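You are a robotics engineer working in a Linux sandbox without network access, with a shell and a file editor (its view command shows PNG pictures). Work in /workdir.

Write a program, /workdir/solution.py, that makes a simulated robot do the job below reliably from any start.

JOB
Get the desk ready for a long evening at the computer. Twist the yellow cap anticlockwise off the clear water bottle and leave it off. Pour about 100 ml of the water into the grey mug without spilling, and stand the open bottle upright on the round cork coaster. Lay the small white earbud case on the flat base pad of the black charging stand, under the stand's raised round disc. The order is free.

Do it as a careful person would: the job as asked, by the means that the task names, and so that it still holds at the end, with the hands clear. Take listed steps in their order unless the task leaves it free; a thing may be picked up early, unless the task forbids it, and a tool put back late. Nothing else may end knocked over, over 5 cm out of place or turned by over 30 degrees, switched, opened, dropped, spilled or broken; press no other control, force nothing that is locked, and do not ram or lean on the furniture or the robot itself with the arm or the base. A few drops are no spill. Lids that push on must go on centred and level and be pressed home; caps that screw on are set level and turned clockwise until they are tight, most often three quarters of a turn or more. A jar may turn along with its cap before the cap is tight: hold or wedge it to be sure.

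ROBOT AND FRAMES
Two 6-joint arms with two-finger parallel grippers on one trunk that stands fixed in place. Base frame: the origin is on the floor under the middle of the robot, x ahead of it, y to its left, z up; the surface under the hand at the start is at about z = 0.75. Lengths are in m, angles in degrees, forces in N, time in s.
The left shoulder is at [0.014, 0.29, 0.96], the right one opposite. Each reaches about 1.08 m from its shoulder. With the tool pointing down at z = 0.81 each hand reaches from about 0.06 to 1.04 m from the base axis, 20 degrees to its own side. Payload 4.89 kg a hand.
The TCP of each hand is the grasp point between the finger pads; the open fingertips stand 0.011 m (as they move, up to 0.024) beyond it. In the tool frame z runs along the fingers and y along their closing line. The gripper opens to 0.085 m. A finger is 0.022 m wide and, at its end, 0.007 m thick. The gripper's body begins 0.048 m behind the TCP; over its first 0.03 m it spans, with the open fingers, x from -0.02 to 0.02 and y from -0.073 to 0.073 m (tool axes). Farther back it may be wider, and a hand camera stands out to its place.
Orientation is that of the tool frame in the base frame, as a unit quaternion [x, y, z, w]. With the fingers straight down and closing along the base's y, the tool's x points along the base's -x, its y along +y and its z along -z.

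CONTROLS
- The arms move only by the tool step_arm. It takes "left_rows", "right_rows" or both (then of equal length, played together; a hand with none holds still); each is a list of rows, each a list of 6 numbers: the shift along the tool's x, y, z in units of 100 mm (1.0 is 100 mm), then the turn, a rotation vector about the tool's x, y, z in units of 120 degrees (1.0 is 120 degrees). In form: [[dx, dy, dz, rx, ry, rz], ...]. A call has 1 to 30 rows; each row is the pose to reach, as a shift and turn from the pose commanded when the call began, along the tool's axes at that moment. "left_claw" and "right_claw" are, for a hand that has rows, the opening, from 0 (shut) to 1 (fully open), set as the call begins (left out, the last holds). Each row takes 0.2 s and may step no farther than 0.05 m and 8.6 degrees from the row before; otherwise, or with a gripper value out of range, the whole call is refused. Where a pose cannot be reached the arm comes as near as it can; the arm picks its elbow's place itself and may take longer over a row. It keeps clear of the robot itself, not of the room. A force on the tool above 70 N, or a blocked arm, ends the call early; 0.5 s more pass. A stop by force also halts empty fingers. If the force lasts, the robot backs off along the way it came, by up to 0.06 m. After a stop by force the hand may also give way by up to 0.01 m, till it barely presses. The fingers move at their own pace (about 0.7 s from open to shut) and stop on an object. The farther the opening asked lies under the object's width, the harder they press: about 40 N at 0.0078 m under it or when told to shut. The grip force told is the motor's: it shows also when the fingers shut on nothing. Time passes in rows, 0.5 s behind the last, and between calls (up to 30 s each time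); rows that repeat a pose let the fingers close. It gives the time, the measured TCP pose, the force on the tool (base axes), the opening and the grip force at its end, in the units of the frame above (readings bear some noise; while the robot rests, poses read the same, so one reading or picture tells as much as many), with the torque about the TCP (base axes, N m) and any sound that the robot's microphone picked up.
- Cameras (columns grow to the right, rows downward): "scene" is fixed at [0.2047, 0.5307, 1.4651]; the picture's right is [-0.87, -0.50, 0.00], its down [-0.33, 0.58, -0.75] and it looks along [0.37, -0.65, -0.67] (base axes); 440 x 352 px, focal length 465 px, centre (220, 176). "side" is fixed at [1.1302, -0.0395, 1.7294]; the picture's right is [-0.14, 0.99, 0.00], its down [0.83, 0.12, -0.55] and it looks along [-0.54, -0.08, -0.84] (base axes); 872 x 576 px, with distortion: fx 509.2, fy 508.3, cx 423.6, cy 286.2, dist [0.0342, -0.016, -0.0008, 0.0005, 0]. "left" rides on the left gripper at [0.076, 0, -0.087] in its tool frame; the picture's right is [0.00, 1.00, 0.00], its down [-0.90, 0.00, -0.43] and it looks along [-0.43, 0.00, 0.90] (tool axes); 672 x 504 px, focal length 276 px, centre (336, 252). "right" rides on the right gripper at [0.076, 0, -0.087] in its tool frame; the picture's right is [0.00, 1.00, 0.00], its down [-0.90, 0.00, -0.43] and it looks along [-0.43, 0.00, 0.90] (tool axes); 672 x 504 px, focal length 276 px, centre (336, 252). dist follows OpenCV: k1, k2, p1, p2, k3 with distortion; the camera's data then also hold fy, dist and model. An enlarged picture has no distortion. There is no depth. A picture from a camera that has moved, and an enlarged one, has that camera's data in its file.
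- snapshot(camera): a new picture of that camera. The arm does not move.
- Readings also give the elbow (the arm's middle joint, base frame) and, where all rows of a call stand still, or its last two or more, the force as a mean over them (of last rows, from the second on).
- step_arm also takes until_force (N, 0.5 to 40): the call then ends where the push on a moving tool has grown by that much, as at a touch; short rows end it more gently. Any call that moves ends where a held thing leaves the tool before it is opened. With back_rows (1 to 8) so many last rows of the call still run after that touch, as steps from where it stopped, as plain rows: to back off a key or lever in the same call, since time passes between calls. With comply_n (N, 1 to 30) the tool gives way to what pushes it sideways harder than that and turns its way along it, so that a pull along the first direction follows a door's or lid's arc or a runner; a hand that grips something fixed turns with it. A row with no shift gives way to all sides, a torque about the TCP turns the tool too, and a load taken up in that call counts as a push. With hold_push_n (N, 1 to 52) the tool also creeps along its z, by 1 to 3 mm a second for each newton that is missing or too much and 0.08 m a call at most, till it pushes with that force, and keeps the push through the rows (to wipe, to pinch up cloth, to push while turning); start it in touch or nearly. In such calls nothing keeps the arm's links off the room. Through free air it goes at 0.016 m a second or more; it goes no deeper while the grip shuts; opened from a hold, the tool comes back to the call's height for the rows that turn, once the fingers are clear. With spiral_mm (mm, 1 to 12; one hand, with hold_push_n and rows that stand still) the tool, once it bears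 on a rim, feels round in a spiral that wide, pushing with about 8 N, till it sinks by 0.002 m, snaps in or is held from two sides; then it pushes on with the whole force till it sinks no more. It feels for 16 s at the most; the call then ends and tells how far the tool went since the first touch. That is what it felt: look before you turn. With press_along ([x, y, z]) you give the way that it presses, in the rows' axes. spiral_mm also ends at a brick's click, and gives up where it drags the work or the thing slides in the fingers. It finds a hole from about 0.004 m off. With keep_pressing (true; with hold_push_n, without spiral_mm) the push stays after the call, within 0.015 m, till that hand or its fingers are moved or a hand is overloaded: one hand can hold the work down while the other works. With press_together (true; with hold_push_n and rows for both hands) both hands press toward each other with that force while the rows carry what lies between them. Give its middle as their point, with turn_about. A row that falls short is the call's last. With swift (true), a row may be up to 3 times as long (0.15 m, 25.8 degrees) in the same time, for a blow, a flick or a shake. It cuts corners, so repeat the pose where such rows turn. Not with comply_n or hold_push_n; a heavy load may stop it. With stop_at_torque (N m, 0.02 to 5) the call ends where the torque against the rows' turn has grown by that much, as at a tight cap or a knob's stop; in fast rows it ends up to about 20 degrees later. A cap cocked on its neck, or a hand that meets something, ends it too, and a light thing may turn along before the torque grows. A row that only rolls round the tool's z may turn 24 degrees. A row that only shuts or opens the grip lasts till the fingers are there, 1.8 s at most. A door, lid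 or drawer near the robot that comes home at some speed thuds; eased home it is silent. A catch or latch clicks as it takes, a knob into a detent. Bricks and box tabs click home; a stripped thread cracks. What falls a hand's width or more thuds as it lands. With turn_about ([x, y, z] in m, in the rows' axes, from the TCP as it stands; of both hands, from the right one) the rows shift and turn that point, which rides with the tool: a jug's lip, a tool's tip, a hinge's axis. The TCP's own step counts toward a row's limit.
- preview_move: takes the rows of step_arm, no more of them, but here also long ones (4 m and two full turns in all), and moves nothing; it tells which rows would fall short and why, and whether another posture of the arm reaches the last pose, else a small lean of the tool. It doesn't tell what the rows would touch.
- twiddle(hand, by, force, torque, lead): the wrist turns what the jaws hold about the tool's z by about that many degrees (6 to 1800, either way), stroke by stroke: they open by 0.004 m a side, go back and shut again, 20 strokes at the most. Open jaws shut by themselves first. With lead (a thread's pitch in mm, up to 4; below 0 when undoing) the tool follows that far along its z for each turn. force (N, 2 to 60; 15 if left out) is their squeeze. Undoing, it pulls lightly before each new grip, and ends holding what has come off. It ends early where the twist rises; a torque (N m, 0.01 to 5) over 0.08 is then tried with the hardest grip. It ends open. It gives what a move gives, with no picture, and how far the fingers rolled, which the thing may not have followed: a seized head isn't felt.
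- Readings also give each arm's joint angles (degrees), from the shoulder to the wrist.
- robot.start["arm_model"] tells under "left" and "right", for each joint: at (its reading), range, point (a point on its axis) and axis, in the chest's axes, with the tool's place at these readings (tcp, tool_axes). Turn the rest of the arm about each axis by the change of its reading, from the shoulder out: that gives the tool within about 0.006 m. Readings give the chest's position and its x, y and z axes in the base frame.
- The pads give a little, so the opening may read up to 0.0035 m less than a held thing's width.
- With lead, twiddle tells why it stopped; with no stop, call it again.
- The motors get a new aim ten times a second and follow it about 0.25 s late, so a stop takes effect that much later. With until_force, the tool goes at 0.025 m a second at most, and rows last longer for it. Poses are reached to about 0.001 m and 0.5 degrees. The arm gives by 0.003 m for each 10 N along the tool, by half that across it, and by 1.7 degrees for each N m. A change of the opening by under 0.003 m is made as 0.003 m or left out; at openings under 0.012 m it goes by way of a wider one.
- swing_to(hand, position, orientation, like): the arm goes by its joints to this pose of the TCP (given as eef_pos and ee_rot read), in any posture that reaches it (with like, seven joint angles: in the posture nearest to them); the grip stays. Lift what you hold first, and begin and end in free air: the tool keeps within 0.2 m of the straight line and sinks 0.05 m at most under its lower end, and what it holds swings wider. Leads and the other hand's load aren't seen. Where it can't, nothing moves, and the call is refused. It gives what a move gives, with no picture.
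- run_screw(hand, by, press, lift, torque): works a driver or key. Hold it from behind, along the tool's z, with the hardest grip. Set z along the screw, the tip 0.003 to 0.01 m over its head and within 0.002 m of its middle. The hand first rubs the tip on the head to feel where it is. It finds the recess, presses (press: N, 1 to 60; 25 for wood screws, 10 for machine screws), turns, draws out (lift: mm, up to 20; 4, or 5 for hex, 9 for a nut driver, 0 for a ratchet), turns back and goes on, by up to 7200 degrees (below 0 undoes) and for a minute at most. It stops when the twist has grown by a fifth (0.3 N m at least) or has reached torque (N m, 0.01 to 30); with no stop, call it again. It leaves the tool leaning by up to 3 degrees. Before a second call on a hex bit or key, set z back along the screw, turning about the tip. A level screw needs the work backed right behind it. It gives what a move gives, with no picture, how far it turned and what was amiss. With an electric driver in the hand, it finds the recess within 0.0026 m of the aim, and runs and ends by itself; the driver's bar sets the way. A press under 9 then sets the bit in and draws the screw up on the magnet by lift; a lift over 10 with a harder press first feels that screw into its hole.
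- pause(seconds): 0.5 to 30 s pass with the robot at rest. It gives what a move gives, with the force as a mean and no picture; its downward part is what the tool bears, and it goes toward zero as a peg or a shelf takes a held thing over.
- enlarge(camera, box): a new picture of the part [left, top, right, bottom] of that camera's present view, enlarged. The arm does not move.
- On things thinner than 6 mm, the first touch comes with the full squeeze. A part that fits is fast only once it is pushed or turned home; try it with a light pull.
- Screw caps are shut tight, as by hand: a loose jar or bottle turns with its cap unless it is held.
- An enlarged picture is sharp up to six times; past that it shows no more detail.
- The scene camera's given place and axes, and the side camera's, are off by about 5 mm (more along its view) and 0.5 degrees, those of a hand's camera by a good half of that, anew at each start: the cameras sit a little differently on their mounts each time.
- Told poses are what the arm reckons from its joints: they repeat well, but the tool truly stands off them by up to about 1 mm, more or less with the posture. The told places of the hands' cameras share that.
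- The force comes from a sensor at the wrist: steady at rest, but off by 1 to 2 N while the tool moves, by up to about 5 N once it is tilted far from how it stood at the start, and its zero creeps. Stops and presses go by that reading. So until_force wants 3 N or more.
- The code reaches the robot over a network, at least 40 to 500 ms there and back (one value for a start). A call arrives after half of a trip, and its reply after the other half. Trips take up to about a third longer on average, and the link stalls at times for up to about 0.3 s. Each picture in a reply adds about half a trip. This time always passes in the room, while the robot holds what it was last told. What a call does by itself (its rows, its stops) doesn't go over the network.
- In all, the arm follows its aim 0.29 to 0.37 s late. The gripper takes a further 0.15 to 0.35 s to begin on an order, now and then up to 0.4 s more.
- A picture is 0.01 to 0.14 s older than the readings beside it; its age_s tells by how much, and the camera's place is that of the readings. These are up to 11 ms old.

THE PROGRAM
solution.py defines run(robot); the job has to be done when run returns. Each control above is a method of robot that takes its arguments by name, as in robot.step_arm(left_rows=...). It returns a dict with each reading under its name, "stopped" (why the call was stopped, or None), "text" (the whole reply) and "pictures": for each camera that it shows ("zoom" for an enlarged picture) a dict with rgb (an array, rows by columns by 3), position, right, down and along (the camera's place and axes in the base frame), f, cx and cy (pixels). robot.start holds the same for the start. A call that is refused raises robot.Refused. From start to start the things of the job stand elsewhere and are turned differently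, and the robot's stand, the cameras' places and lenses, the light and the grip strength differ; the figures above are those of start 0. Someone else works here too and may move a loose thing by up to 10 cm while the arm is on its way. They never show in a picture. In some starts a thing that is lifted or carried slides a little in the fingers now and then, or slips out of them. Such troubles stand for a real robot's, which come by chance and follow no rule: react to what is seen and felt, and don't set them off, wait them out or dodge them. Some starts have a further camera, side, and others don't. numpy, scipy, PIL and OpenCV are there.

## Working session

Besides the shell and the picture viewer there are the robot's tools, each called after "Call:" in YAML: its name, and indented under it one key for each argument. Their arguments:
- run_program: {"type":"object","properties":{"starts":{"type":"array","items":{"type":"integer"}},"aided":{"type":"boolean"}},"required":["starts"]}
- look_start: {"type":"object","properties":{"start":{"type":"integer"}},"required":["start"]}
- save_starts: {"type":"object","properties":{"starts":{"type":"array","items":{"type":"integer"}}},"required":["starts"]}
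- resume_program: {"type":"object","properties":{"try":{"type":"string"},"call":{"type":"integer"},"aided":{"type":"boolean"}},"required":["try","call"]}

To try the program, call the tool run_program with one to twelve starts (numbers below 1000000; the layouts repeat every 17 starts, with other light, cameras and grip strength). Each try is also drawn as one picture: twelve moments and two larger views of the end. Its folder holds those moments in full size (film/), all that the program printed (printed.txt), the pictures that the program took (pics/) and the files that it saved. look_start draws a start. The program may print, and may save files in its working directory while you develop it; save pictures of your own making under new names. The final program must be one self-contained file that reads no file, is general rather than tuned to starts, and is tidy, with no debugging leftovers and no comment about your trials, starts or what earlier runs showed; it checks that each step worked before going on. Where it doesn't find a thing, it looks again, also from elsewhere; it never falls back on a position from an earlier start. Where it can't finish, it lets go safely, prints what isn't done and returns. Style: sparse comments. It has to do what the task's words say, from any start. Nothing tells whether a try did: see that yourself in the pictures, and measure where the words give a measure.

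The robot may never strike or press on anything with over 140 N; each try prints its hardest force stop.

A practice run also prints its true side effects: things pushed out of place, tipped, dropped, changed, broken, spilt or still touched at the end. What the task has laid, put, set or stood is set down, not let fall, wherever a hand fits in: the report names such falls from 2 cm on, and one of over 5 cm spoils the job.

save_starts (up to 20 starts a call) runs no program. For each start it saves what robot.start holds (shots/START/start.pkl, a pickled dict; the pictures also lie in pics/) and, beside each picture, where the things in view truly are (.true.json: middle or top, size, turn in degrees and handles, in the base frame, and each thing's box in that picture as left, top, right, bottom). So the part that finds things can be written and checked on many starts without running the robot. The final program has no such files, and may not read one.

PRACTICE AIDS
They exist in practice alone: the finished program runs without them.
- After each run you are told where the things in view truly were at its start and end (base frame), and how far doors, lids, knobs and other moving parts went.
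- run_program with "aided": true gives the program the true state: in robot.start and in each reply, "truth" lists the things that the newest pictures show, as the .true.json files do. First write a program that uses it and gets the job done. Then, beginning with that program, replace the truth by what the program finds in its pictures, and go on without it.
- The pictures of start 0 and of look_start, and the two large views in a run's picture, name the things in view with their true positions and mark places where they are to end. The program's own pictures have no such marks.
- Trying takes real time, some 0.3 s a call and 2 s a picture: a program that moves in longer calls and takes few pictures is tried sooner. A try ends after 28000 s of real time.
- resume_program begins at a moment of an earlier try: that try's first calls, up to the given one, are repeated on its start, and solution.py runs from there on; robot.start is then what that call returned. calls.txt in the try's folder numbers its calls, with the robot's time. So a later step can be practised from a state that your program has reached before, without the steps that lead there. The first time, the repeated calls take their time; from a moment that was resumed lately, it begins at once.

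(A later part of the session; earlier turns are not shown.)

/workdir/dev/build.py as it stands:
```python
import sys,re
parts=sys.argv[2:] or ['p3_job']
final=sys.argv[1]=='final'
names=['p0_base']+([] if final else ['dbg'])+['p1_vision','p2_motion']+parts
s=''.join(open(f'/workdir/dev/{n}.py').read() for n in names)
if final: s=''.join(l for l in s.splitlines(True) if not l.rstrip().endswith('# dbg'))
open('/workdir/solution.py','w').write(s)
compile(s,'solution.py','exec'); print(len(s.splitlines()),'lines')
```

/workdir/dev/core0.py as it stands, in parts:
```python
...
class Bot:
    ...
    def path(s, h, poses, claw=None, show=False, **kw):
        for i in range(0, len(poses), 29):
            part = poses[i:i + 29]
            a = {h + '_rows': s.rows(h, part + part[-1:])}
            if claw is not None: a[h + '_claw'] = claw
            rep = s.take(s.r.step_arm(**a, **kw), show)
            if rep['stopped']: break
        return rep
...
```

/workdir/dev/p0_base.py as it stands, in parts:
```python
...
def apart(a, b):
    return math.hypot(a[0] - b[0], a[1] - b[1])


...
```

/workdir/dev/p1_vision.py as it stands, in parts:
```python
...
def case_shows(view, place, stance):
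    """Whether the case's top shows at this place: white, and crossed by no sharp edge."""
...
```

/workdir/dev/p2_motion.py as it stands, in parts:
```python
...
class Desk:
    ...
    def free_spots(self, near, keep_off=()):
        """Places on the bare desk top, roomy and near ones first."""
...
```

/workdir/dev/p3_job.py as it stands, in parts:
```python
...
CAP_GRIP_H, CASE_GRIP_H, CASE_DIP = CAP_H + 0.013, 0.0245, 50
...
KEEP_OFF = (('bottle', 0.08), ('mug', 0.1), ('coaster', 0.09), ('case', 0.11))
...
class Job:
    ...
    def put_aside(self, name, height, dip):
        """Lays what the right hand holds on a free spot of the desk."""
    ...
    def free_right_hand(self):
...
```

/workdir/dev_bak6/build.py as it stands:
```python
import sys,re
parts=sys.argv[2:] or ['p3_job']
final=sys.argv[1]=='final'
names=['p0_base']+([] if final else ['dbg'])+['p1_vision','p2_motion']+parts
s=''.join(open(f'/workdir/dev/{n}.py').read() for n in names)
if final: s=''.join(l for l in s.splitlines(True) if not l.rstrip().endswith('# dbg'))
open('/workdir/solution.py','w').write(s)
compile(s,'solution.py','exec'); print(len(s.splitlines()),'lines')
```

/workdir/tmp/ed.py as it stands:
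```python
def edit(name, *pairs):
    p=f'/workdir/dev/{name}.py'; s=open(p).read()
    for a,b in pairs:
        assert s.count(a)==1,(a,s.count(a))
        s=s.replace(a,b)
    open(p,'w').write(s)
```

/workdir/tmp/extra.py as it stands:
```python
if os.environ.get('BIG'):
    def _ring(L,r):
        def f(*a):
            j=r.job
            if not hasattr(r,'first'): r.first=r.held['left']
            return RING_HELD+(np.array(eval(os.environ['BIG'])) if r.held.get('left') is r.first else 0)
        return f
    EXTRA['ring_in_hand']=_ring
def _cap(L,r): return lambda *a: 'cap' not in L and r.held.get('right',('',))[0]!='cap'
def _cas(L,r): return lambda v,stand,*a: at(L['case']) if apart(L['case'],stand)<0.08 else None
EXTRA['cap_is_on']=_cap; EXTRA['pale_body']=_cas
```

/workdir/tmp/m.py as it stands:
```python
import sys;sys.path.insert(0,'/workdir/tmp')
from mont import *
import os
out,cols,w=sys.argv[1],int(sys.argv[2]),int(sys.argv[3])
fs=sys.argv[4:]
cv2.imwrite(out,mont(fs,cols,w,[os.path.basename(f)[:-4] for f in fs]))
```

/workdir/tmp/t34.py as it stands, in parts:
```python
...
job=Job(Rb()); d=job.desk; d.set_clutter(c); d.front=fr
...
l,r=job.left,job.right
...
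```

```bash
cd /workdir && cat > tmp/fix1.py <<'EOF'
import sys; sys.path.insert(0,'/workdir/tmp')
from ed import edit
edit('p3_job',
 ("""        for place in self.desk.free_spots(arm.position, KEEP_OFF)[:120]:
""","""        for place in self.desk.free_spots(arm.position, KEEP_OFF) + self.desk.free_spots(arm.position):
"""),
 ("""        for place in sorted(spots, key=lambda place: apart(place, arm.position))[:300]:
""","""        for place in sorted(spots, key=lambda place: apart(place, arm.position)):
"""),
 ("""            try:
                return step()
""","""            try:
                if len(self.right.load):
                    self.free_right_hand()
                return step()
"""))
edit('p1_vision',
 ("""group[:, 0].sum()])
    return places
""","""group[:, 0].sum()])
    if name == 'case':
        places.sort(key=lambda place: sum(case_shows(view, place, name) for view in views) < 3)
    return places
"""))
EOF
python3 tmp/fix1.py && python3 dev/build.py final && python3 tmp/lint.py && cat >> tmp/t34.py <<'EOF'
import time
t0=time.time(); r.travel=lambda *a,**k: print('travel',a[0].round(3),time.time()-t0); r.feel=lambda *a,**k: True; r.move=lambda *a,**k: None; r.grip=lambda *a,**k: None
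job.put_aside('cap',CAP_GRIP_H,90)
EOF
time python3 tmp/t34.py; (python3 tmp/t35.py 0 > tmp/o0.txt & python3 tmp/t35.py 1 > tmp/o1.txt; wait); cat tmp/o0.txt tmp/o1.txt | sort -n
```

```text
1552 lines
unused top ['run']
Stuck unused [] set()
View unused [] set()
Desk unused [] set()
Arm unused [] set()
Eye unused [] set()
Job unused [] set()
left yaw -30 [ 32.5  44.3 101.4  55.7 -92.5   0. ]
[  0.6343  -0.0923   0.84   -30.       0.       0.    ]
front 0.47200000000000014 start room [0.00260483] [0.0136]
368
first good 7 [ 0.86 -0.1   0.75]
travel [ 8.6000e-01 -1.0000e-01  8.1100e-01  2.1801e+01  9.0000e+01  1.8000e+02] 1.37819504737854
89 L4 | case *4.8/5 1.6/0 1.2/0 0.6/1
90 L5 | case *5.2/5 1.8/0 1.2/0 0.6/1
91 L6 | case *5.3/5 2.1/0 0.6/0 0.6/1
92 L7 | case *5.0/5 2.0/0 1.2/0 0.6/1
93 L8 | case *2.7/3 1.6/1 0.5/0 0.5/1
95 L10 | case *4.4/5 1.9/0 1.1/0 0.6/0
96 L11 | case *5.0/5 1.9/0 1.4/0 0.8/0
97 L12 | case *4.4/5 2.6/0 1.3/0 0.5/1
98 L13 | case *3.7/5 2.2/1 0.5/0 0.5/0
99 L14 | case *2.2/3 2.5/0 1.3/0 0.5/1
100 L15 | case *2.8/3 1.7/0 0.6/0 0.5/1
101 L16 | case *5.3/5 2.6/0 1.3/0 0.6/0
102 L0 | case *4.5/5 1.7/0 1.1/0 0.6/1
103 L1 | case *2.1/3 1.4/0 0.4/0
104 L2 | case *5.0/5 2.8/2 0.6/0 0.6/1
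105 L3 | case *5.2/5 1.9/0 0.6/0 0.6/1
106 L4 | case *3.4/5 2.4/1 1.2/0 0.5/0
107 L5 | case *4.4/5 1.5/0 1.0/0 0.5/1
108 L6 | case *5.4/5 2.1/0 0.7/0 0.7/0
109 L7 | case *4.6/5 1.7/0 0.7/0 0.5/1
110 L8 | case *2.9/3 1.8/0 1.1/0 0.6/1
111 L9 | case *4.2/5 1.7/0 1.2/0 0.6/1
112 L10 | case *4.3/5 2.7/0 1.3/0 0.5/1
113 L11 | case *4.3/5 2.5/0 1.8/0 0.7/0
114 L12 | case *5.0/5 1.8/1 0.6/0 0.6/1
115 L13 | case *4.5/5 1.9/0 1.2/0 0.6/1
116 L14 | case *3.0/3 1.8/0 1.1/0 0.6/1
117 L15 | case *2.9/3 1.7/0 0.6/0 0.6/1
118 L16 | case *5.0/5 1.7/0 1.2/0 0.5/1
119 L0 | case *4.1/5 2.6/0 1.4/0 0.5/1
120 L1 | case *2.6/3 2.4/0 1.2/0 0.5/0
121 L2 | case *4.4/5 2.8/0 1.3/0 0.5/1
122 L3 | case *5.2/5 1.9/0 1.2/0 0.6/1
123 L4 | case *4.7/5 1.7/0 1.2/0 0.6/1
124 L5 | case *5.1/5 1.7/0 1.2/0 0.6/1
125 L6 | case *4.2/5 2.4/1 0.7/0 0.6/0
126 L7 | case *4.4/5 2.4/0 0.7/0 0.7/0
127 L8 | case *2.9/3 2.4/0 1.2/0 0.6/1
128 L9 | case *3.4/3 2.3/0 1.2/0 0.5/1
129 L10 | case *2.3/5 2.7/0 1.4/0 1.1/2
130 L11 | case *4.8/5 1.7/1 1.1/0 0.7/0
131 L12 | case *4.4/5 2.7/0 1.3/0 0.6/1
132 L13 | case *3.1/5 2.5/0 1.1/0 0.6/0
133 L14 | case *3.2/3 1.5/0 0.6/1 0.5/1
134 L15 | case *2.8/3 1.7/1 0.6/0 0.5/1
135 L16 | case *5.1/5 1.7/1 0.6/0 0.5/1
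136 L0 | case *4.8/5 1.8/1 1.1/0 0.6/1
137 L1 | case *2.1/3 2.3/1 1.1/0 0.6/0
real	0m8.332s
user	0m9.034s
sys	0m0.240s
```

```bash
cd /workdir && nproc && (timeout 550 python3 tmp/fake.py all 0 > tmp/o0.txt 2>&1 & timeout 550 python3 tmp/fake.py all 1 > tmp/o1.txt 2>&1; wait); tail -n 30 tmp/o0.txt tmp/o1.txt | cut -c1-200
```

```text
2
==> tmp/o0.txt <==
0 ok  sim 227s cpu 1s regrasp 0 carry {'cap': 0.25, 'bottle': 0.14, 'case': 0.08} 
2 ok  sim 232s cpu 1s regrasp 0 carry {'cap': 0.25, 'bottle': 0.14, 'case': 0.08} 
4 ok  sim 233s cpu 1s regrasp 0 carry {'cap': 0.25, 'bottle': 0.14, 'case': 0.08} 
6 ok  sim 238s cpu 2s regrasp 0 carry {'cap': 0.25, 'bottle': 0.14, 'case': 0.08} 
8 ok  sim 219s cpu 1s regrasp 0 carry {'cap': 0.25, 'bottle': 0.14, 'case': 0.08} 
10 ok  sim 231s cpu 1s regrasp 0 carry {'cap': 0.25, 'bottle': 0.18, 'case': 0.08} 
12 ok  sim 232s cpu 2s regrasp 0 carry {'cap': 0.25, 'bottle': 0.14, 'case': 0.08} 
14 ok  sim 222s cpu 1s regrasp 0 carry {'cap': 0.25, 'bottle': 0.18, 'case': 0.08} 
16 ok  sim 254s cpu 2s regrasp 0 carry {'cap': 0.25, 'bottle': 0.14, 'case': 0.08} 

==> tmp/o1.txt <==
1 ok  sim 252s cpu 3s regrasp 0 carry {'cap': 0.25, 'bottle': 0.14, 'case': 0.08} 
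3 ok  sim 250s cpu 2s regrasp 0 carry {'cap': 0.25, 'bottle': 0.14, 'case': 0.08} 
5 ok  sim 245s cpu 3s regrasp 0 carry {'cap': 0.25, 'bottle': 0.18, 'case': 0.1} 
7 ok  sim 225s cpu 2s regrasp 0 carry {'cap': 0.25, 'bottle': 0.17, 'case': 0.08} 
9 ok  sim 213s cpu 1s regrasp 0 carry {'cap': 0.25, 'bottle': 0.18, 'case': 0.08} 
11 ok  sim 261s cpu 3s regrasp 0 carry {'cap': 0.25, 'bottle': 0.14, 'case': 0.08} 
13 ok  sim 261s cpu 2s regrasp 0 carry {'cap': 0.25, 'bottle': 0.14, 'case': 0.08} 
15 ok  sim 218s cpu 3s regrasp 0 carry {'cap': 0.25, 'bottle': 0.18, 'case': 0.08} 
```

```bash
cd /workdir && cp solution.py tmp/final_049.py && rm -rf dev_bak7 && cp -r dev dev_bak7 && (SAG=1 timeout 550 python3 tmp/fake.py all 0 > tmp/o0.txt 2>&1 & timeout 550 python3 tmp/fake.py rand 0 40 > tmp/o1.txt 2>&1; wait); tail -n 45 tmp/o0.txt tmp/o1.txt | cut -c1-160
```

```text
==> tmp/o0.txt <==
0 ok  sim 279s cpu 1s regrasp 0 carry {'cap': 0.25, 'bottle': 0.14, 'case': 0.11} 
2 ok  sim 284s cpu 2s regrasp 0 carry {'cap': 0.25, 'bottle': 0.14, 'case': 0.11} 
4 ok  sim 285s cpu 1s regrasp 0 carry {'cap': 0.25, 'bottle': 0.14, 'case': 0.11} 
6 ok  sim 290s cpu 2s regrasp 0 carry {'cap': 0.25, 'bottle': 0.14, 'case': 0.11} 
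8 ok  sim 270s cpu 1s regrasp 0 carry {'cap': 0.25, 'bottle': 0.14, 'case': 0.11} 
10 ok  sim 282s cpu 2s regrasp 0 carry {'cap': 0.25, 'bottle': 0.18, 'case': 0.11} 
12 ok  sim 283s cpu 2s regrasp 0 carry {'cap': 0.25, 'bottle': 0.14, 'case': 0.11} 
14 ok  sim 275s cpu 2s regrasp 0 carry {'cap': 0.25, 'bottle': 0.18, 'case': 0.11} 
16 ok  sim 305s cpu 2s regrasp 0 carry {'cap': 0.25, 'bottle': 0.14, 'case': 0.11} 

==> tmp/o1.txt <==
bad 0
```

Call:
run_program:
  starts: [138,139,140,141,142,143,144,145,146,147,148,154]

```text
start 138: the program ran to its end; ended at 317 s after 134 calls; force stops 0; side effects: none; picture: runs/052_start138/film.png
truly, at the start (base frame, m): water bottle middle [0.52, 0.12, 0.856], turned 43.0 degrees; mug middle [0.633, -0.21, 0.797], turned -53.0 degrees; coaster top [0.549, 0.378, 0.756], turned 168.0 degrees; earbud case middle [0.597, -0.05, 0.758], turned -33.0 degrees; charging stand base pad top [0.997, 0.026, 0.767], turned -79.0 degrees; lid middle [0.52, 0.12, 0.96], turned 42.0 degrees; coaster middle [0.549, 0.378, 0.753], turned 168.0 degrees; desk lamp middle [0.696, 0.592, 0.955], turned 85.0 degrees; yellow pencil middle [0.792, 0.498, 0.828], turned -86.0 degrees; blue pencil middle [0.779, 0.499, 0.819], turned -86.0 degrees; earbud case lid middle [0.597, -0.05, 0.771], turned to -0.0 degrees (shut 0.0, open 105.0); pen pot middle [0.778, 0.485, 0.799], turned -90.0 degrees; blue phone middle [0.772, 0.205, 0.754], turned 11.0 degrees; pen middle [0.733, -0.05, 0.755], turned -88.0 degrees; desk lamp plug middle [0.784, 0.676, 0.9], turned -11.0 degrees
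truly, at the end (base frame, m): water bottle middle [0.548, 0.376, 0.862], turned 84.0 degrees; mug middle [0.633, -0.21, 0.797], turned -53.0 degrees; coaster top [0.549, 0.378, 0.756], turned 168.0 degrees; earbud case middle [0.999, 0.025, 0.775], turned -79.0 degrees; charging stand base pad top [0.997, 0.026, 0.767], turned -79.0 degrees
truly, parts that move: earbud case lid turns from 0 (shut) to 105 (open) degrees: -0 at the start, -0 to -0 on the way, 0 at the end; space bar slides from 0 (shut) to 4 (open) mm: -0 at the start, -0 to -0 on the way, -0 at the end; second alt key slides from 0 (shut) to 4 (open) mm: -0 at the start, -0 to -0 on the way, -0 at the end; letter n key slides from 0 (shut) to 4 (open) mm: -0 at the start, -0 to -0 on the way, -0 at the end; letter b key slides from 0 (shut) to 4 (open) mm: -0 at the start, -0 to -0 on the way, -0 at the end; letter m key slides from 0 (shut) to 4 (open) mm: -0 at the start, -0 to -0 on the way, -0 at the end; letter v key slides from 0 (shut) to 4 (open) mm: -0 at the start, -0 to -0 on the way, -0 at the end; alt key slides from 0 (shut) to 4 (open) mm: -0 at the start, -0 to -0 on the way, -0 at the end
The mug holds about 96 ml.

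start 139: the program ran to its end; ended at 378 s after 205 calls; force stops 0; side effects: none; picture: runs/052_start139/film.png
truly, at the start (base frame, m): water bottle middle [0.47, 0.054, 0.856], turned 143.0 degrees; mug middle [0.57, -0.126, 0.797], turned -38.0 degrees; coaster top [0.494, 0.166, 0.756], turned 87.0 degrees; earbud case middle [0.795, -0.076, 0.758], turned 112.0 degrees; charging stand base pad top [0.947, -0.024, 0.767], turned -79.0 degrees; lid middle [0.47, 0.054, 0.96], turned 143.0 degrees; yellow pencil middle [0.742, 0.448, 0.828], turned -86.0 degrees; blue pencil middle [0.729, 0.449, 0.819], turned -86.0 degrees; blue phone middle [0.722, 0.155, 0.754], turned 11.0 degrees; pen pot middle [0.728, 0.435, 0.799], turned -90.0 degrees; coaster middle [0.494, 0.166, 0.753], turned 87.0 degrees; desk lamp middle [0.646, 0.542, 0.955], turned 85.0 degrees; buckle watch strap middle [0.723, 0.018, 0.752], turned to 0.9 degrees (shut -20.0, open 75.0); pen middle [0.683, -0.1, 0.755], turned -88.0 degrees; desk lamp plug middle [0.735, 0.626, 0.9], turned -11.0 degrees
truly, at the end (base frame, m): water bottle middle [0.496, 0.165, 0.862], turned 148.0 degrees; mug middle [0.57, -0.126, 0.797], turned -38.0 degrees; coaster top [0.494, 0.166, 0.756], turned 87.0 degrees; earbud case middle [0.88, -0.036, 0.758], turned 94.0 degrees; charging stand base pad top [0.947, -0.024, 0.767], turned -79.0 degrees; computer plug middle [0.823, 0.609, 1.36], turned -11.0 degrees
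truly, parts that move: buckle watch strap turns from -20 (shut) to 75 (open) degrees: 0.9 at the start, 0.9 to 0.9 on the way, 0.9 at the end; alt key slides from 0 (shut) to 4 (open) mm: -0 at the start, -0 to -0 on the way, -0 at the end; monitor turns from -4 (shut) to 20 (open) degrees: -0 at the start, -0 to -0 on the way, -0 at the end; space bar slides from 0 (shut) to 4 (open) mm: -0 at the start, -0 to -0 on the way, -0 at the end; system key slides from 0 (shut) to 4 (open) mm: -0 at the start, -0 to -0 on the way, -0 at the end; letter c key slides from 0 (shut) to 4 (open) mm: -0 at the start, -0 to -0 on the way, -0 at the end; letter x key slides from 0 (shut) to 4 (open) mm: -0 at the start, -0 to -0 on the way, -0 at the end; letter v key slides from 0 (shut) to 4 (open) mm: -0 at the start, -0 to -0 on the way, -0 at the end
Not done: laying the earbud case on the stand; there is no room for the fingers round the case
The mug holds about 106 ml.

start 140: the program ran to its end; ended at 316 s after 146 calls; force stops 0; side effects: none; picture: runs/052_start140/film.png
truly, at the start (base frame, m): water bottle middle [0.573, -0.065, 0.856], turned 118.0 degrees; mug middle [0.514, -0.392, 0.797], turned -71.0 degrees; coaster top [0.543, 0.189, 0.756], turned -83.0 degrees; earbud case middle [0.683, -0.288, 0.758], turned -176.0 degrees; charging stand base pad top [0.947, -0.074, 0.767], turned -79.0 degrees; lid middle [0.573, -0.065, 0.96], turned 118.0 degrees; coaster middle [0.543, 0.189, 0.753], turned -83.0 degrees; earbud case lid middle [0.683, -0.288, 0.771], turned to -0.0 degrees (shut 0.0, open 105.0)
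truly, at the end (base frame, m): water bottle middle [0.544, 0.187, 0.862], turned 137.0 degrees; mug middle [0.514, -0.392, 0.797], turned -71.0 degrees; coaster top [0.543, 0.189, 0.756], turned -83.0 degrees; earbud case middle [0.948, -0.076, 0.775], turned -78.0 degrees; charging stand base pad top [0.947, -0.074, 0.767], turned -79.0 degrees
truly, parts that move: earbud case lid turns from 0 (shut) to 105 (open) degrees: -0 at the start, -0 to -0 on the way, -0 at the end; system key slides from 0 (shut) to 4 (open) mm: -0 at the start, -0 to -0 on the way, -0 at the end; alt key slides from 0 (shut) to 4 (open) mm: -0 at the start, -0 to -0 on the way, -0 at the end; control key slides from 0 (shut) to 4 (open) mm: -0 at the start, -0 to -0 on the way, -0 at the end; shift key slides from 0 (shut) to 4 (open) mm: -0 at the start, -0 to -0 on the way, -0 at the end; letter z key slides from 0 (shut) to 4 (open) mm: -0 at the start, -0 to -0 on the way, -0 at the end; letter x key slides from 0 (shut) to 4 (open) mm: -0 at the start, -0 to -0 on the way, -0 at the end; letter c key slides from 0 (shut) to 4 (open) mm: -0 at the start, -0 to -0 on the way, -0 at the end
The mug holds about 103 ml.

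start 141: the program ran to its end; ended at 320 s after 172 calls; force stops 0; side effects: none; picture: runs/052_start141/film.png
truly, at the start (base frame, m): water bottle middle [0.617, -0.069, 0.856], turned -75.0 degrees; mug middle [0.469, -0.073, 0.797], turned 91.0 degrees; coaster top [0.521, 0.285, 0.756], turned 75.0 degrees; earbud case middle [0.802, -0.079, 0.758], turned 150.0 degrees; charging stand base pad top [0.947, -0.074, 0.767], turned -79.0 degrees; lid middle [0.617, -0.069, 0.96], turned -75.0 degrees; coaster middle [0.521, 0.285, 0.753], turned 75.0 degrees
truly, at the end (base frame, m): water bottle middle [0.522, 0.287, 0.862], turned -7.0 degrees; mug middle [0.469, -0.073, 0.797], turned 91.0 degrees; coaster top [0.521, 0.285, 0.756], turned 75.0 degrees; earbud case middle [0.949, -0.071, 0.775], turned 101.0 degrees; charging stand base pad top [0.947, -0.074, 0.767], turned -79.0 degrees; computer plug middle [0.823, 0.559, 1.36], turned -11.0 degrees; air conditioner plug middle [0.916, 0.542, 1.36], turned -11.0 degrees
truly, parts that move: system key slides from 0 (shut) to 4 (open) mm: -0 at the start, -0 to -0 on the way, -0 at the end; alt key slides from 0 (shut) to 4 (open) mm: -0 at the start, -0 to -0 on the way, -0 at the end; control key slides from 0 (shut) to 4 (open) mm: -0 at the start, -0 to -0 on the way, -0 at the end; shift key slides from 0 (shut) to 4 (open) mm: -0 at the start, -0 to -0 on the way, -0 at the end; letter z key slides from 0 (shut) to 4 (open) mm: -0 at the start, -0 to -0 on the way, -0 at the end; letter x key slides from 0 (shut) to 4 (open) mm: -0 at the start, -0 to -0 on the way, -0 at the end; letter c key slides from 0 (shut) to 4 (open) mm: -0 at the start, -0 to -0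 on the way, -0 at the end; letter a key slides from 0 (shut) to 4 (open) mm: -0 at the start, -0 to -0 on the way, -0 at the end
The mug holds about 101 ml.

start 142: the program ran to its end; ended at 289 s after 139 calls; force stops 0; side effects: none; picture: runs/052_start142/film.png
truly, at the start (base frame, m): water bottle middle [0.589, 0.065, 0.856], turned 127.0 degrees; mug middle [0.525, -0.376, 0.797], turned -83.0 degrees; coaster top [0.587, 0.314, 0.756], turned -167.0 degrees; earbud case middle [0.625, -0.135, 0.758], turned 46.0 degrees; charging stand base pad top [0.997, -0.024, 0.767], turned -79.0 degrees; lid middle [0.589, 0.065, 0.96], turned 127.0 degrees; red usb stick middle [0.765, -0.326, 0.754], turned 45.0 degrees; earbud case lid middle [0.625, -0.135, 0.771], turned to -0.0 degrees (shut 0.0, open 105.0); second alt key middle [0.851, -0.338, 0.776], slid to -0.0 (shut 0.0, open 0.004); coaster middle [0.587, 0.314, 0.753], turned -167.0 degrees; function key middle [0.85, -0.362, 0.776], slid to -0.0 (shut 0.0, open 0.004); space bar middle [0.854, -0.267, 0.776], slid to -0.0 (shut 0.0, open 0.004); menu key middle [0.849, -0.386, 0.776], slid to -0.0 (shut 0.0, open 0.004); comma key middle [0.87, -0.322, 0.776], slid to -0.0 (shut 0.0, open 0.004); letter m key middle [0.871, -0.303, 0.776], slid to -0.0 (shut 0.0, open 0.004); full-stop key middle [0.87, -0.341, 0.776], slid to -0.0 (shut 0.0, open 0.004)
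truly, at the end (base frame, m): water bottle middle [0.589, 0.315, 0.862], turned 152.0 degrees; mug middle [0.525, -0.376, 0.797], turned -83.0 degrees; coaster top [0.587, 0.314, 0.756], turned -167.0 degrees; earbud case middle [1.001, -0.024, 0.775], turned 101.0 degrees; charging stand base pad top [0.997, -0.024, 0.767], turned -79.0 degrees
truly, parts that move: earbud case lid turns from 0 (shut) to 105 (open) degrees: -0 at the start, -0 to -0 on the way, -0 at the end; second alt key slides from 0 (shut) to 4 (open) mm: -0 at the start, -0 to -0 on the way, -0 at the end; function key slides from 0 (shut) to 4 (open) mm: -0 at the start, -0 to -0 on the way, -0 at the end; space bar slides from 0 (shut) to 4 (open) mm: -0 at the start, -0 to -0 on the way, -0 at the end; menu key slides from 0 (shut) to 4 (open) mm: -0 at the start, -0 to -0 on the way, -0 at the end; comma key slides from 0 (shut) to 4 (open) mm: -0 at the start, -0 to -0 on the way, -0 at the end; letter m key slides from 0 (shut) to 4 (open) mm: -0 at the start, -0 to -0 on the way, -0 at the end; full-stop key slides from 0 (shut) to 4 (open) mm: -0 at the start, -0 to -0 on the way, -0 at the end
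The mug holds about 105 ml.

start 143: the program ran to its end; ended at 318 s after 140 calls; force stops 0; side effects: none; picture: runs/052_start143/film.png
truly, at the start (base frame, m): water bottle middle [0.487, 0.171, 0.856], turned 1.0 degrees; mug middle [0.509, 0.033, 0.797], turned 116.0 degrees; coaster top [0.593, 0.262, 0.756], turned -87.0 degrees; earbud case middle [0.525, -0.1, 0.758], turned -11.0 degrees; charging stand base pad top [0.947, -0.024, 0.767], turned -79.0 degrees; lid middle [0.487, 0.171, 0.96], turned 1.0 degrees; desk lamp middle [0.646, 0.542, 0.955], turned 85.0 degrees; yellow pencil middle [0.742, 0.448, 0.828], turned -86.0 degrees; blue pencil middle [0.729, 0.449, 0.819], turned -86.0 degrees; pen pot middle [0.728, 0.435, 0.799], turned -90.0 degrees; desk lamp plug middle [0.734, 0.626, 0.9], turned -11.0 degrees; coaster middle [0.593, 0.262, 0.753], turned -87.0 degrees; earbud case lid middle [0.525, -0.1, 0.771], turned to -0.0 degrees (shut 0.0, open 105.0); desk lamp switch middle [0.585, 0.59, 0.772], slid to -0.0 (shut 0.0, open 0.002); pen middle [0.683, -0.1, 0.755], turned -88.0 degrees; blue phone middle [0.722, 0.155, 0.754], turned 11.0 degrees
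truly, at the end (base frame, m): water bottle middle [0.593, 0.26, 0.862], turned -20.0 degrees; mug middle [0.509, 0.033, 0.797], turned 116.0 degrees; coaster top [0.593, 0.262, 0.756], turned -87.0 degrees; earbud case middle [0.949, -0.025, 0.775], turned -79.0 degrees; charging stand base pad top [0.947, -0.024, 0.767], turned -79.0 degrees
truly, parts that move: earbud case lid turns from 0 (shut) to 105 (open) degrees: -0 at the start, -0 to -0 on the way, -0 at the end; desk lamp switch slides from 0 (shut) to 2 (open) mm: -0 at the start, -0 to -0 on the way, -0 at the end; long watch strap turns from -20 (shut) to 75 (open) degrees: 0.8 at the start, 0.8 to 0.8 on the way, 0.8 at the end; control key slides from 0 (shut) to 4 (open) mm: -0 at the start, -0 to -0 on the way, -0 at the end; system key slides from 0 (shut) to 4 (open) mm: -0 at the start, -0 to -0 on the way, -0 at the end; alt key slides from 0 (shut) to 4 (open) mm: -0 at the start, -0 to -0 on the way, -0 at the end; space bar slides from 0 (shut) to 4 (open) mm: -0 at the start, -0 to -0 on the way, -0 at the end; monitor turns from -4 (shut) to 20 (open) degrees: -0 at the start, -0 to -0 on the way, -0 at the end
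The mug holds about 105 ml.

start 144: the program ran to its end; ended at 338 s after 171 calls; force stops 0; side effects: none; picture: runs/052_start144/film.png
truly, at the start (base frame, m): water bottle middle [0.522, -0.025, 0.856], turned 143.0 degrees; mug middle [0.547, -0.197, 0.797], turned -173.0 degrees; coaster top [0.554, 0.263, 0.756], turned 168.0 degrees; earbud case middle [0.67, -0.385, 0.758], turned 3.0 degrees; charging stand base pad top [0.997, -0.024, 0.767], turned -79.0 degrees; lid middle [0.522, -0.025, 0.96], turned 143.0 degrees; coaster middle [0.554, 0.263, 0.753], turned 168.0 degrees; yellow pencil middle [0.792, 0.448, 0.828], turned -86.0 degrees; blue phone middle [0.772, 0.155, 0.754], turned 11.0 degrees; blue pencil middle [0.779, 0.449, 0.819], turned -86.0 degrees; desk lamp middle [0.696, 0.542, 0.955], turned 85.0 degrees; pen pot middle [0.778, 0.435, 0.799], turned -90.0 degrees
truly, at the end (base frame, m): water bottle middle [0.555, 0.263, 0.862], turned 169.0 degrees; mug middle [0.547, -0.197, 0.797], turned -173.0 degrees; coaster top [0.554, 0.263, 0.756], turned 167.0 degrees; earbud case middle [0.999, -0.024, 0.775], turned 101.0 degrees; charging stand base pad top [0.997, -0.024, 0.767], turned -79.0 degrees
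truly, parts that move: alt key slides from 0 (shut) to 4 (open) mm: -0 at the start, -0 to -0 on the way, -0 at the end; space bar slides from 0 (shut) to 4 (open) mm: -0 at the start, -0 to -0 on the way, -0 at the end; system key slides from 0 (shut) to 4 (open) mm: -0 at the start, -0 to -0 on the way, -0 at the end; letter c key slides from 0 (shut) to 4 (open) mm: -0 at the start, -0 to -0 on the way, -0 at the end; letter x key slides from 0 (shut) to 4 (open) mm: -0 at the start, -0 to -0 on the way, -0 at the end; letter v key slides from 0 (shut) to 4 (open) mm: -0 at the start, -0 to -0 on the way, -0 at the end; control key slides from 0 (shut) to 4 (open) mm: -0 at the start, -0 to -0 on the way, -0 at the end; letter z key slides from 0 (shut) to 4 (open) mm: -0 at the start, -0 to -0 on the way, -0 at the end
The mug holds about 100 ml.

start 145: the program ran to its end; ended at 288 s after 133 calls; force stops 0; side effects: none; picture: runs/052_start145/film.png
truly, at the start (base frame, m): water bottle middle [0.584, -0.065, 0.856], turned 50.0 degrees; mug middle [0.533, -0.165, 0.797], turned -177.0 degrees; coaster top [0.508, 0.133, 0.756], turned 52.0 degrees; earbud case middle [0.535, -0.285, 0.758], turned 151.0 degrees; charging stand base pad top [0.947, -0.074, 0.767], turned -79.0 degrees; lid middle [0.584, -0.065, 0.96], turned 50.0 degrees; earbud case lid middle [0.535, -0.285, 0.771], turned to -0.0 degrees (shut 0.0, open 105.0); coaster middle [0.508, 0.133, 0.753], turned 52.0 degrees; blue phone middle [0.722, 0.105, 0.754], turned 11.0 degrees; yellow pencil middle [0.742, 0.398, 0.828], turned -86.0 degrees; blue pencil middle [0.729, 0.399, 0.819], turned -86.0 degrees; desk lamp middle [0.646, 0.492, 0.955],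 turned 85.0 degrees; pen middle [0.683, -0.15, 0.755], turned -88.0 degrees; red usb stick middle [0.715, -0.376, 0.754], turned 45.0 degrees; pen pot middle [0.728, 0.385, 0.799], turned -90.0 degrees; long watch strap middle [0.727, -0.15, 0.752], turned to 0.8 degrees (shut -20.0, open 75.0)
truly, at the end (base frame, m): water bottle middle [0.508, 0.132, 0.862], turned 88.0 degrees; mug middle [0.533, -0.165, 0.797], turned -177.0 degrees; coaster top [0.508, 0.133, 0.756], turned 52.0 degrees; earbud case middle [0.95, -0.075, 0.775], turned 101.0 degrees; charging stand base pad top [0.947, -0.074, 0.767], turned -79.0 degrees; computer plug middle [0.823, 0.559, 1.36], turned -11.0 degrees; air conditioner plug middle [0.916, 0.542, 1.36], turned -11.0 degrees
truly, parts that move: earbud case lid turns from 0 (shut) to 105 (open) degrees: -0 at the start, -0 to 0.1 on the way, 0.1 at the end; long watch strap turns from -20 (shut) to 75 (open) degrees: 0.8 at the start, 0.8 to 0.8 on the way, 0.8 at the end; system key slides from 0 (shut) to 4 (open) mm: -0 at the start, -0 to -0 on the way, -0 at the end; alt key slides from 0 (shut) to 4 (open) mm: -0 at the start, -0 to -0 on the way, -0 at the end; control key slides from 0 (shut) to 4 (open) mm: -0 at the start, -0 to -0 on the way, -0 at the end; shift key slides from 0 (shut) to 4 (open) mm: -0 at the start, -0 to -0 on the way, -0 at the end; letter z key slides from 0 (shut) to 4 (open) mm: -0 at the start, -0 to -0 on the way, -0 at the end; letter x key slides from 0 (shut) to 4 (open) mm: -0 at the start, -0 to -0 on the way, -0 at the end
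The mug holds about 101 ml.

start 146: the program ran to its end; ended at 344 s after 162 calls; force stops 0; side effects: none; picture: runs/052_start146/film.png
truly, at the start (base frame, m): water bottle middle [0.62, 0.202, 0.856], turned -35.0 degrees; mug middle [0.59, -0.459, 0.797], turned -10.0 degrees; coaster top [0.536, 0.055, 0.756], turned -99.0 degrees; earbud case middle [0.582, -0.249, 0.758], turned -97.0 degrees; charging stand base pad top [0.997, -0.074, 0.767], turned -79.0 degrees; lid middle [0.62, 0.202, 0.96], turned -35.0 degrees; desk lamp middle [0.696, 0.492, 0.955], turned 85.0 degrees; earbud case lid middle [0.582, -0.249, 0.771], turned to -0.0 degrees (shut 0.0, open 105.0); yellow pencil middle [0.792, 0.398, 0.828], turned -86.0 degrees; blue pencil middle [0.779, 0.398, 0.819], turned -86.0 degrees; pen pot middle [0.778, 0.385, 0.799], turned -90.0 degrees; desk lamp plug middle [0.785, 0.576, 0.9], turned -11.0 degrees
truly, at the end (base frame, m): water bottle middle [0.538, 0.055, 0.862], turned -49.0 degrees; mug middle [0.59, -0.459, 0.797], turned -10.0 degrees; coaster top [0.536, 0.055, 0.756], turned -99.0 degrees; earbud case middle [0.999, -0.073, 0.775], turned -78.0 degrees; charging stand base pad top [0.997, -0.074, 0.767], turned -79.0 degrees
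truly, parts that move: earbud case lid turns from 0 (shut) to 105 (open) degrees: -0 at the start, -0 to -0 on the way, 0 at the end; system key slides from 0 (shut) to 4 (open) mm: -0 at the start, -0 to -0 on the way, -0 at the end; alt key slides from 0 (shut) to 4 (open) mm: -0 at the start, -0 to -0 on the way, -0 at the end; control key slides from 0 (shut) to 4 (open) mm: -0 at the start, -0 to -0 on the way, -0 at the end; letter z key slides from 0 (shut) to 4 (open) mm: -0 at the start, -0 to -0 on the way, -0 at the end; shift key slides from 0 (shut) to 4 (open) mm: -0 at the start, -0 to -0 on the way, -0 at the end; letter x key slides from 0 (shut) to 4 (open) mm: -0 at the start, -0 to -0 on the way, -0 at the end; letter c key slides from 0 (shut) to 4 (open) mm: -0 at the start, -0 to -0 on the way, -0 at the end
The mug holds about 99 ml.

start 147: the program ran to its end; ended at 297 s after 146 calls; force stops 0; side effects: none; picture: runs/052_start147/film.png
truly, at the start (base frame, m): water bottle middle [0.535, -0.03, 0.856], turned 30.0 degrees; mug middle [0.48, -0.313, 0.797], turned 85.0 degrees; coaster top [0.493, 0.411, 0.756], turned -133.0 degrees; earbud case middle [0.717, -0.188, 0.758], turned -53.0 degrees; charging stand base pad top [0.947, 0.026, 0.767], turned -79.0 degrees; lid middle [0.535, -0.03, 0.96], turned 30.0 degrees; earbud case lid middle [0.717, -0.188, 0.771], turned to -0.0 degrees (shut 0.0, open 105.0); red usb stick middle [0.715, -0.276, 0.754], turned 45.0 degrees; space bar middle [0.804, -0.217, 0.776], slid to -0.0 (shut 0.0, open 0.004); second alt key middle [0.801, -0.288, 0.776], slid to -0.0 (shut 0.0, open 0.004); function key middle [0.8, -0.312, 0.776], slid to -0.0 (shut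 0.0, open 0.004); menu key middle [0.799, -0.336, 0.776], slid to -0.0 (shut 0.0, open 0.004); letter m key middle [0.821, -0.253, 0.776], slid to -0.0 (shut 0.0, open 0.004); comma key middle [0.82, -0.272, 0.776], slid to -0.0 (shut 0.0, open 0.004); letter n key middle [0.822, -0.234, 0.776], slid to -0.0 (shut 0.0, open 0.004); full-stop key middle [0.82, -0.291, 0.776], slid to -0.0 (shut 0.0, open 0.004)
truly, at the end (base frame, m): water bottle middle [0.495, 0.413, 0.862], turned 96.0 degrees; mug middle [0.48, -0.313, 0.797], turned 85.0 degrees; coaster top [0.493, 0.411, 0.756], turned -133.0 degrees; earbud case middle [0.948, 0.028, 0.775], turned -78.0 degrees; charging stand base pad top [0.947, 0.026, 0.767], turned -79.0 degrees
truly, parts that move: earbud case lid turns from 0 (shut) to 105 (open) degrees: -0 at the start, -0 to -0 on the way, -0 at the end; space bar slides from 0 (shut) to 4 (open) mm: -0 at the start, -0 to -0 on the way, -0 at the end; second alt key slides from 0 (shut) to 4 (open) mm: -0 at the start, -0 to -0 on the way, -0 at the end; function key slides from 0 (shut) to 4 (open) mm: -0 at the start, -0 to -0 on the way, -0 at the end; menu key slides from 0 (shut) to 4 (open) mm: -0 at the start, -0 to -0 on the way, -0 at the end; letter m key slides from 0 (shut) to 4 (open) mm: -0 at the start, -0 to -0 on the way, -0 at the end; comma key slides from 0 (shut) to 4 (open) mm: -0 at the start, -0 to -0 on the way, -0 at the end; letter n key slides from 0 (shut) to 4 (open) mm: -0 at the start, -0 to -0 on the way, -0 at the end
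The mug holds about 97 ml.

start 148: the program ran to its end; ended at 330 s after 137 calls; force stops 0; side effects: none; picture: runs/052_start148/film.png
truly, at the start (base frame, m): water bottle middle [0.576, 0.076, 0.856], turned -8.0 degrees; mug middle [0.683, -0.239, 0.797], turned -3.0 degrees; coaster top [0.573, 0.302, 0.756], turned -73.0 degrees; earbud case middle [0.645, -0.034, 0.758], turned -177.0 degrees; charging stand base pad top [0.997, -0.024, 0.767], turned -79.0 degrees; lid middle [0.576, 0.076, 0.96], turned -8.0 degrees; earbud case lid middle [0.645, -0.034, 0.771], turned to -0.0 degrees (shut 0.0, open 105.0); coaster middle [0.573, 0.302, 0.753], turned -73.0 degrees
truly, at the end (base frame, m): water bottle middle [0.572, 0.302, 0.862], turned 10.0 degrees; mug middle [0.683, -0.239, 0.797], turned -2.0 degrees; coaster top [0.573, 0.302, 0.756], turned -73.0 degrees; earbud case middle [0.999, -0.025, 0.775], turned 102.0 degrees; charging stand base pad top [0.997, -0.024, 0.767], turned -79.0 degrees
truly, parts that move: earbud case lid turns from 0 (shut) to 105 (open) degrees: -0 at the start, -0 to -0 on the way, -0 at the end; alt key slides from 0 (shut) to 4 (open) mm: -0 at the start, -0 to -0 on the way, -0 at the end; space bar slides from 0 (shut) to 4 (open) mm: -0 at the start, -0 to -0 on the way, -0 at the end; system key slides from 0 (shut) to 4 (open) mm: -0 at the start, -0 to -0 on the way, -0 at the end; letter c key slides from 0 (shut) to 4 (open) mm: -0 at the start, -0 to -0 on the way, -0 at the end; letter x key slides from 0 (shut) to 4 (open) mm: -0 at the start, -0 to -0 on the way, -0 at the end; letter v key slides from 0 (shut) to 4 (open) mm: -0 at the start, -0 to -0 on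 the way, -0 at the end; control key slides from 0 (shut) to 4 (open) mm: -0 at the start, -0 to -0 on the way, -0 at the end
The mug holds about 110 ml.

start 154: the program ran to its end; ended at 351 s after 145 calls; force stops 0; side effects: none; picture: runs/052_start154/film.png
truly, at the start (base frame, m): water bottle middle [0.634, -0.092, 0.856], turned -153.0 degrees; mug middle [0.612, -0.293, 0.797], turned 54.0 degrees; coaster top [0.611, 0.133, 0.756], turned -152.0 degrees; earbud case middle [0.608, -0.451, 0.758], turned 18.0 degrees; charging stand base pad top [0.997, -0.074, 0.767], turned -79.0 degrees; lid middle [0.634, -0.092, 0.96], turned -153.0 degrees; coaster middle [0.611, 0.133, 0.753], turned -152.0 degrees; earbud case lid middle [0.608, -0.451, 0.771], turned to -0.0 degrees (shut 0.0, open 105.0); blue phone middle [0.772, 0.105, 0.754], turned 11.0 degrees
truly, at the end (base frame, m): water bottle middle [0.613, 0.133, 0.862], turned -138.0 degrees; mug middle [0.612, -0.293, 0.797], turned 54.0 degrees; coaster top [0.611, 0.133, 0.756], turned -152.0 degrees; earbud case middle [1.0, -0.072, 0.775], turned 101.0 degrees; charging stand base pad top [0.997, -0.074, 0.767], turned -79.0 degrees; computer plug middle [0.873, 0.56, 1.36], turned -11.0 degrees
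truly, parts that move: earbud case lid turns from 0 (shut) to 105 (open) degrees: -0 at the start, -0 to -0 on the way, -0 at the end; system key slides from 0 (shut) to 4 (open) mm: -0 at the start, -0 to -0 on the way, -0 at the end; alt key slides from 0 (shut) to 4 (open) mm: -0 at the start, -0 to -0 on the way, -0 at the end; control key slides from 0 (shut) to 4 (open) mm: -0 at the start, -0 to -0 on the way, -0 at the end; letter z key slides from 0 (shut) to 4 (open) mm: -0 at the start, -0 to -0 on the way, -0 at the end; shift key slides from 0 (shut) to 4 (open) mm: -0 at the start, -0 to -0 on the way, -0 at the end; letter x key slides from 0 (shut) to 4 (open) mm: -0 at the start, -0 to -0 on the way, -0 at the end; long watch strap turns from -20 (shut) to 75 (open) degrees: 0.8 at the start, 0.8 to 0.8 on the way, 0.8 at the end
The mug holds about 97 ml.
```

View /workdir/runs/052_start139/film.png

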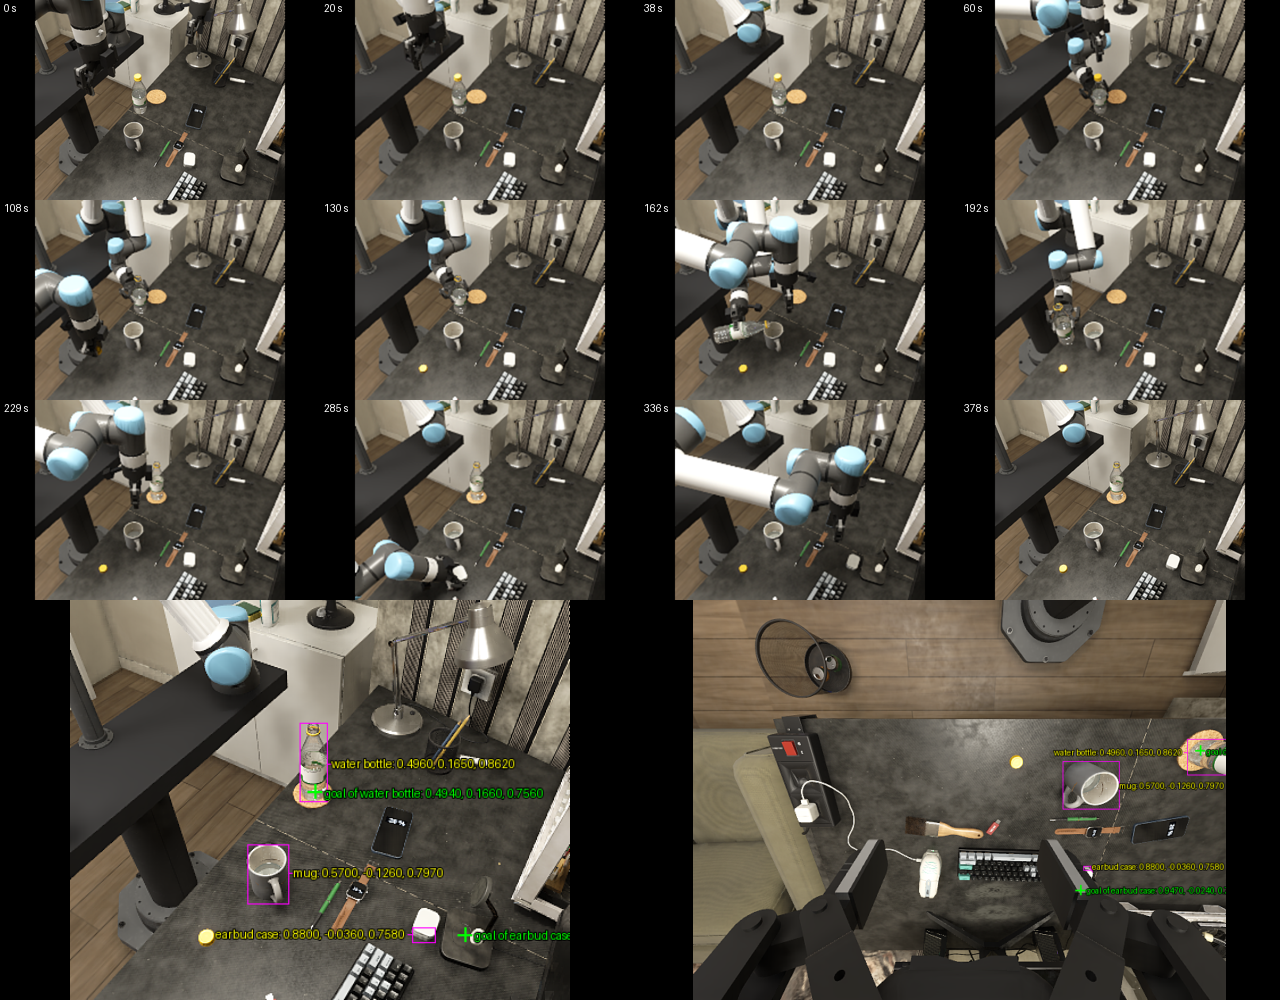

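```bash
cd /workdir && sed -n 85,215p runs/052_start139/calls.txt | cut -c1-200; ls runs/052_start139/pics | tail -n 100 | grep png | tr '\n' ' '
```

```text
85 177.8 s enlarge
86 179.0 s step_arm
87 182.6 s pause
88 182.7 s enlarge
89 187.3 s step_arm
90 187.4 s enlarge
91 192.4 s step_arm
92 197.6 s step_arm
93 201.0 s step_arm
94 201.0 s enlarge
95 204.5 s step_arm
96 210.0 s step_arm
97 211.2 s step_arm
98 212.8 s step_arm
99 214.7 s step_arm
100 217.2 s step_arm
101 220.2 s step_arm
102 224.3 s step_arm
103 224.3 s enlarge
104 226.6 s step_arm
105 226.6 s enlarge
106 228.9 s step_arm
107 228.9 s enlarge
108 230.9 s step_arm
109 231.0 s enlarge
110 232.5 s step_arm
111 232.6 s enlarge
112 234.2 s step_arm
113 237.8 s step_arm
114 237.9 s enlarge
115 239.7 s step_arm
116 239.8 s enlarge
117 242.2 s step_arm
118 244.4 s step_arm
119 245.7 s step_arm
120 249.1 s step_arm
121 252.7 s step_arm
122 253.9 s step_arm
123 255.1 s step_arm
124 256.4 s step_arm
125 258.4 s step_arm
126 263.1 s step_arm
127 263.2 s enlarge
128 264.4 s step_arm
129 267.8 s step_arm
130 267.9 s enlarge
131 269.7 s step_arm
132 269.8 s enlarge
133 271.6 s step_arm
134 274.9 s step_arm
135 275.0 s enlarge
136 275.2 s snapshot
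137 276.6 s step_arm
138 276.7 s enlarge
139 277.7 s step_arm
140 281.1 s step_arm
141 281.1 s enlarge
142 283.0 s step_arm
143 283.0 s enlarge
144 285.4 s step_arm
145 287.4 s step_arm
146 288.8 s step_arm
147 292.1 s step_arm
148 293.6 s pause
149 295.2 s step_arm
150 297.8 s step_arm
151 297.8 s enlarge
152 301.5 s step_arm
153 303.2 s step_arm
154 306.0 s step_arm
155 306.1 s enlarge
156 308.1 s step_arm
157 308.2 s enlarge
158 309.6 s step_arm
159 309.7 s enlarge
160 311.4 s pause
161 314.7 s step_arm
162 315.7 s step_arm
163 318.4 s step_arm
164 318.5 s enlarge
165 320.5 s step_arm
166 320.6 s enlarge
167 322.1 s step_arm
168 322.1 s enlarge
169 323.8 s pause
170 327.1 s step_arm
171 328.1 s step_arm
172 330.9 s step_arm
173 330.9 s enlarge
174 333.0 s step_arm
175 333.0 s enlarge
176 334.5 s step_arm
177 334.6 s enlarge
178 336.2 s pause
179 339.6 s step_arm
180 340.5 s step_arm
181 343.3 s step_arm
182 343.4 s enlarge
183 345.4 s step_arm
184 345.5 s enlarge
185 346.9 s step_arm
186 347.0 s enlarge
187 348.7 s pause
188 352.0 s step_arm
189 352.9 s step_arm
190 355.7 s step_arm
191 355.8 s enlarge
192 357.8 s step_arm
193 357.9 s enlarge
194 359.4 s step_arm
195 359.4 s enlarge
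196 361.1 s pause
197 364.5 s step_arm
198 365.4 s step_arm
199 369.4 s step_arm
200 369.5 s enlarge
201 371.7 s step_arm
202 371.8 s enlarge
203 373.4 s pause
204 376.8 s step_arm
205 377.8 s step_arm
077_zoom.png 078_zoom.png 082_zoom.png 083_zoom.png 086_zoom.png 087_zoom.png 091_zoom.png 092_zoom.png 095_zoom.png 096_zoom.png 100_zoom.png 101_zoom.png 104_zoom.png 105_zoom.png 109_zoom.png 111_zoom.png 116_zoom.png 127_zoom.png 129_zoom.png 132_zoom.png 134_zoom.png 136_zoom.png 139_zoom.png 141_zoom.png 154_zoom.png 157_zoom.png 160_zoom.png 163_zoom.png 164_right.png 166_zoom.png 169_zoom.png 171_zoom.png 180_zoom.png 185_zoom.png 187_zoom.png 189_zoom.png 195_zoom.png 197_zoom.png 199_zoom.png 204_zoom.png 206_zoom.png 208_zoom.png 214_zoom.png 216_zoom.png 218_zoom.png 224_zoom.png 226_zoom.png 228_zoom.png 233_zoom.png 235_zoom.png 
```

```bash
cd /workdir && P=runs/052_start139/pics; python3 tmp/m.py tmp/a.png 4 420 $P/136_zoom.png $P/139_zoom.png $P/141_zoom.png $P/154_zoom.png $P/157_zoom.png $P/160_zoom.png $P/163_zoom.png $P/166_zoom.png $P/169_zoom.png $P/171_zoom.png $P/180_zoom.png $P/189_zoom.png; python3 dev/build.py dev; ls runs/052_start139; cat dev/build.py dev/dbg.py dev/e17.py
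```

```text
1588 lines
calls.txt
film
film.png
pics
printed.txt
solution.py
import sys,re
parts=sys.argv[2:] or ['p3_job']
final=sys.argv[1]=='final'
names=['p0_base']+([] if final else ['dbg'])+['p1_vision','p2_motion']+parts
s=''.join(open(f'/workdir/dev/{n}.py').read() for n in names)
if final: s=''.join(l for l in s.splitlines(True) if not l.rstrip().endswith('# dbg'))
open('/workdir/solution.py','w').write(s)
compile(s,'solution.py','exec'); print(len(s.splitlines()),'lines')


np.set_printoptions(precision=4, suppress=True, linewidth=200)
LOG = open('log.txt', 'a')
def log(*a):
    print(*[round(x, 4) if isinstance(x, float) else x for x in a], file=LOG, flush=True)


def short(job, tag):
    T = job.robot.snapshot(camera='right').get('truth') or []
    T = T['things'] if isinstance(T, dict) else T
    b = [t for t in T if t['name'] == 'earbud case']; l = [t for t in T if t['name'] == 'earbud case lid']
    print('T', tag, 'tcp', job.right.position.round(3), 'tilt', b and b[0].get('tilt', 0), b and b[0]['centre'], 'lid', l and l[0]['now'])


def run(robot):
    job = restored(robot, bottle=(0.504, 0.115, 0), stand=(0.947, -0.074, 11), cap=(0.59, -0.08, 0), case=None)
    job.desk.handle = 90
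    for name in ('press_lid', 'pinch_case', 'fold_case_down'):
        def logged(*a, step=getattr(job, name), name=name):
            ok = step(*a)
            short(job, f'after {name} {ok}')
            return ok
        setattr(job, name, logged)
    short(job, 'start')
    if job.right.width < 0.062:
        job.right.load = CASE_LOAD
        job.recover(job.free_right_hand)
    else:
        job.desk.places['case'] = np.r_[job.right.pose[:2], job.right.pose[3] + 90]
        job.shut_case()
    print(job.attempt(job.lay_case))
```

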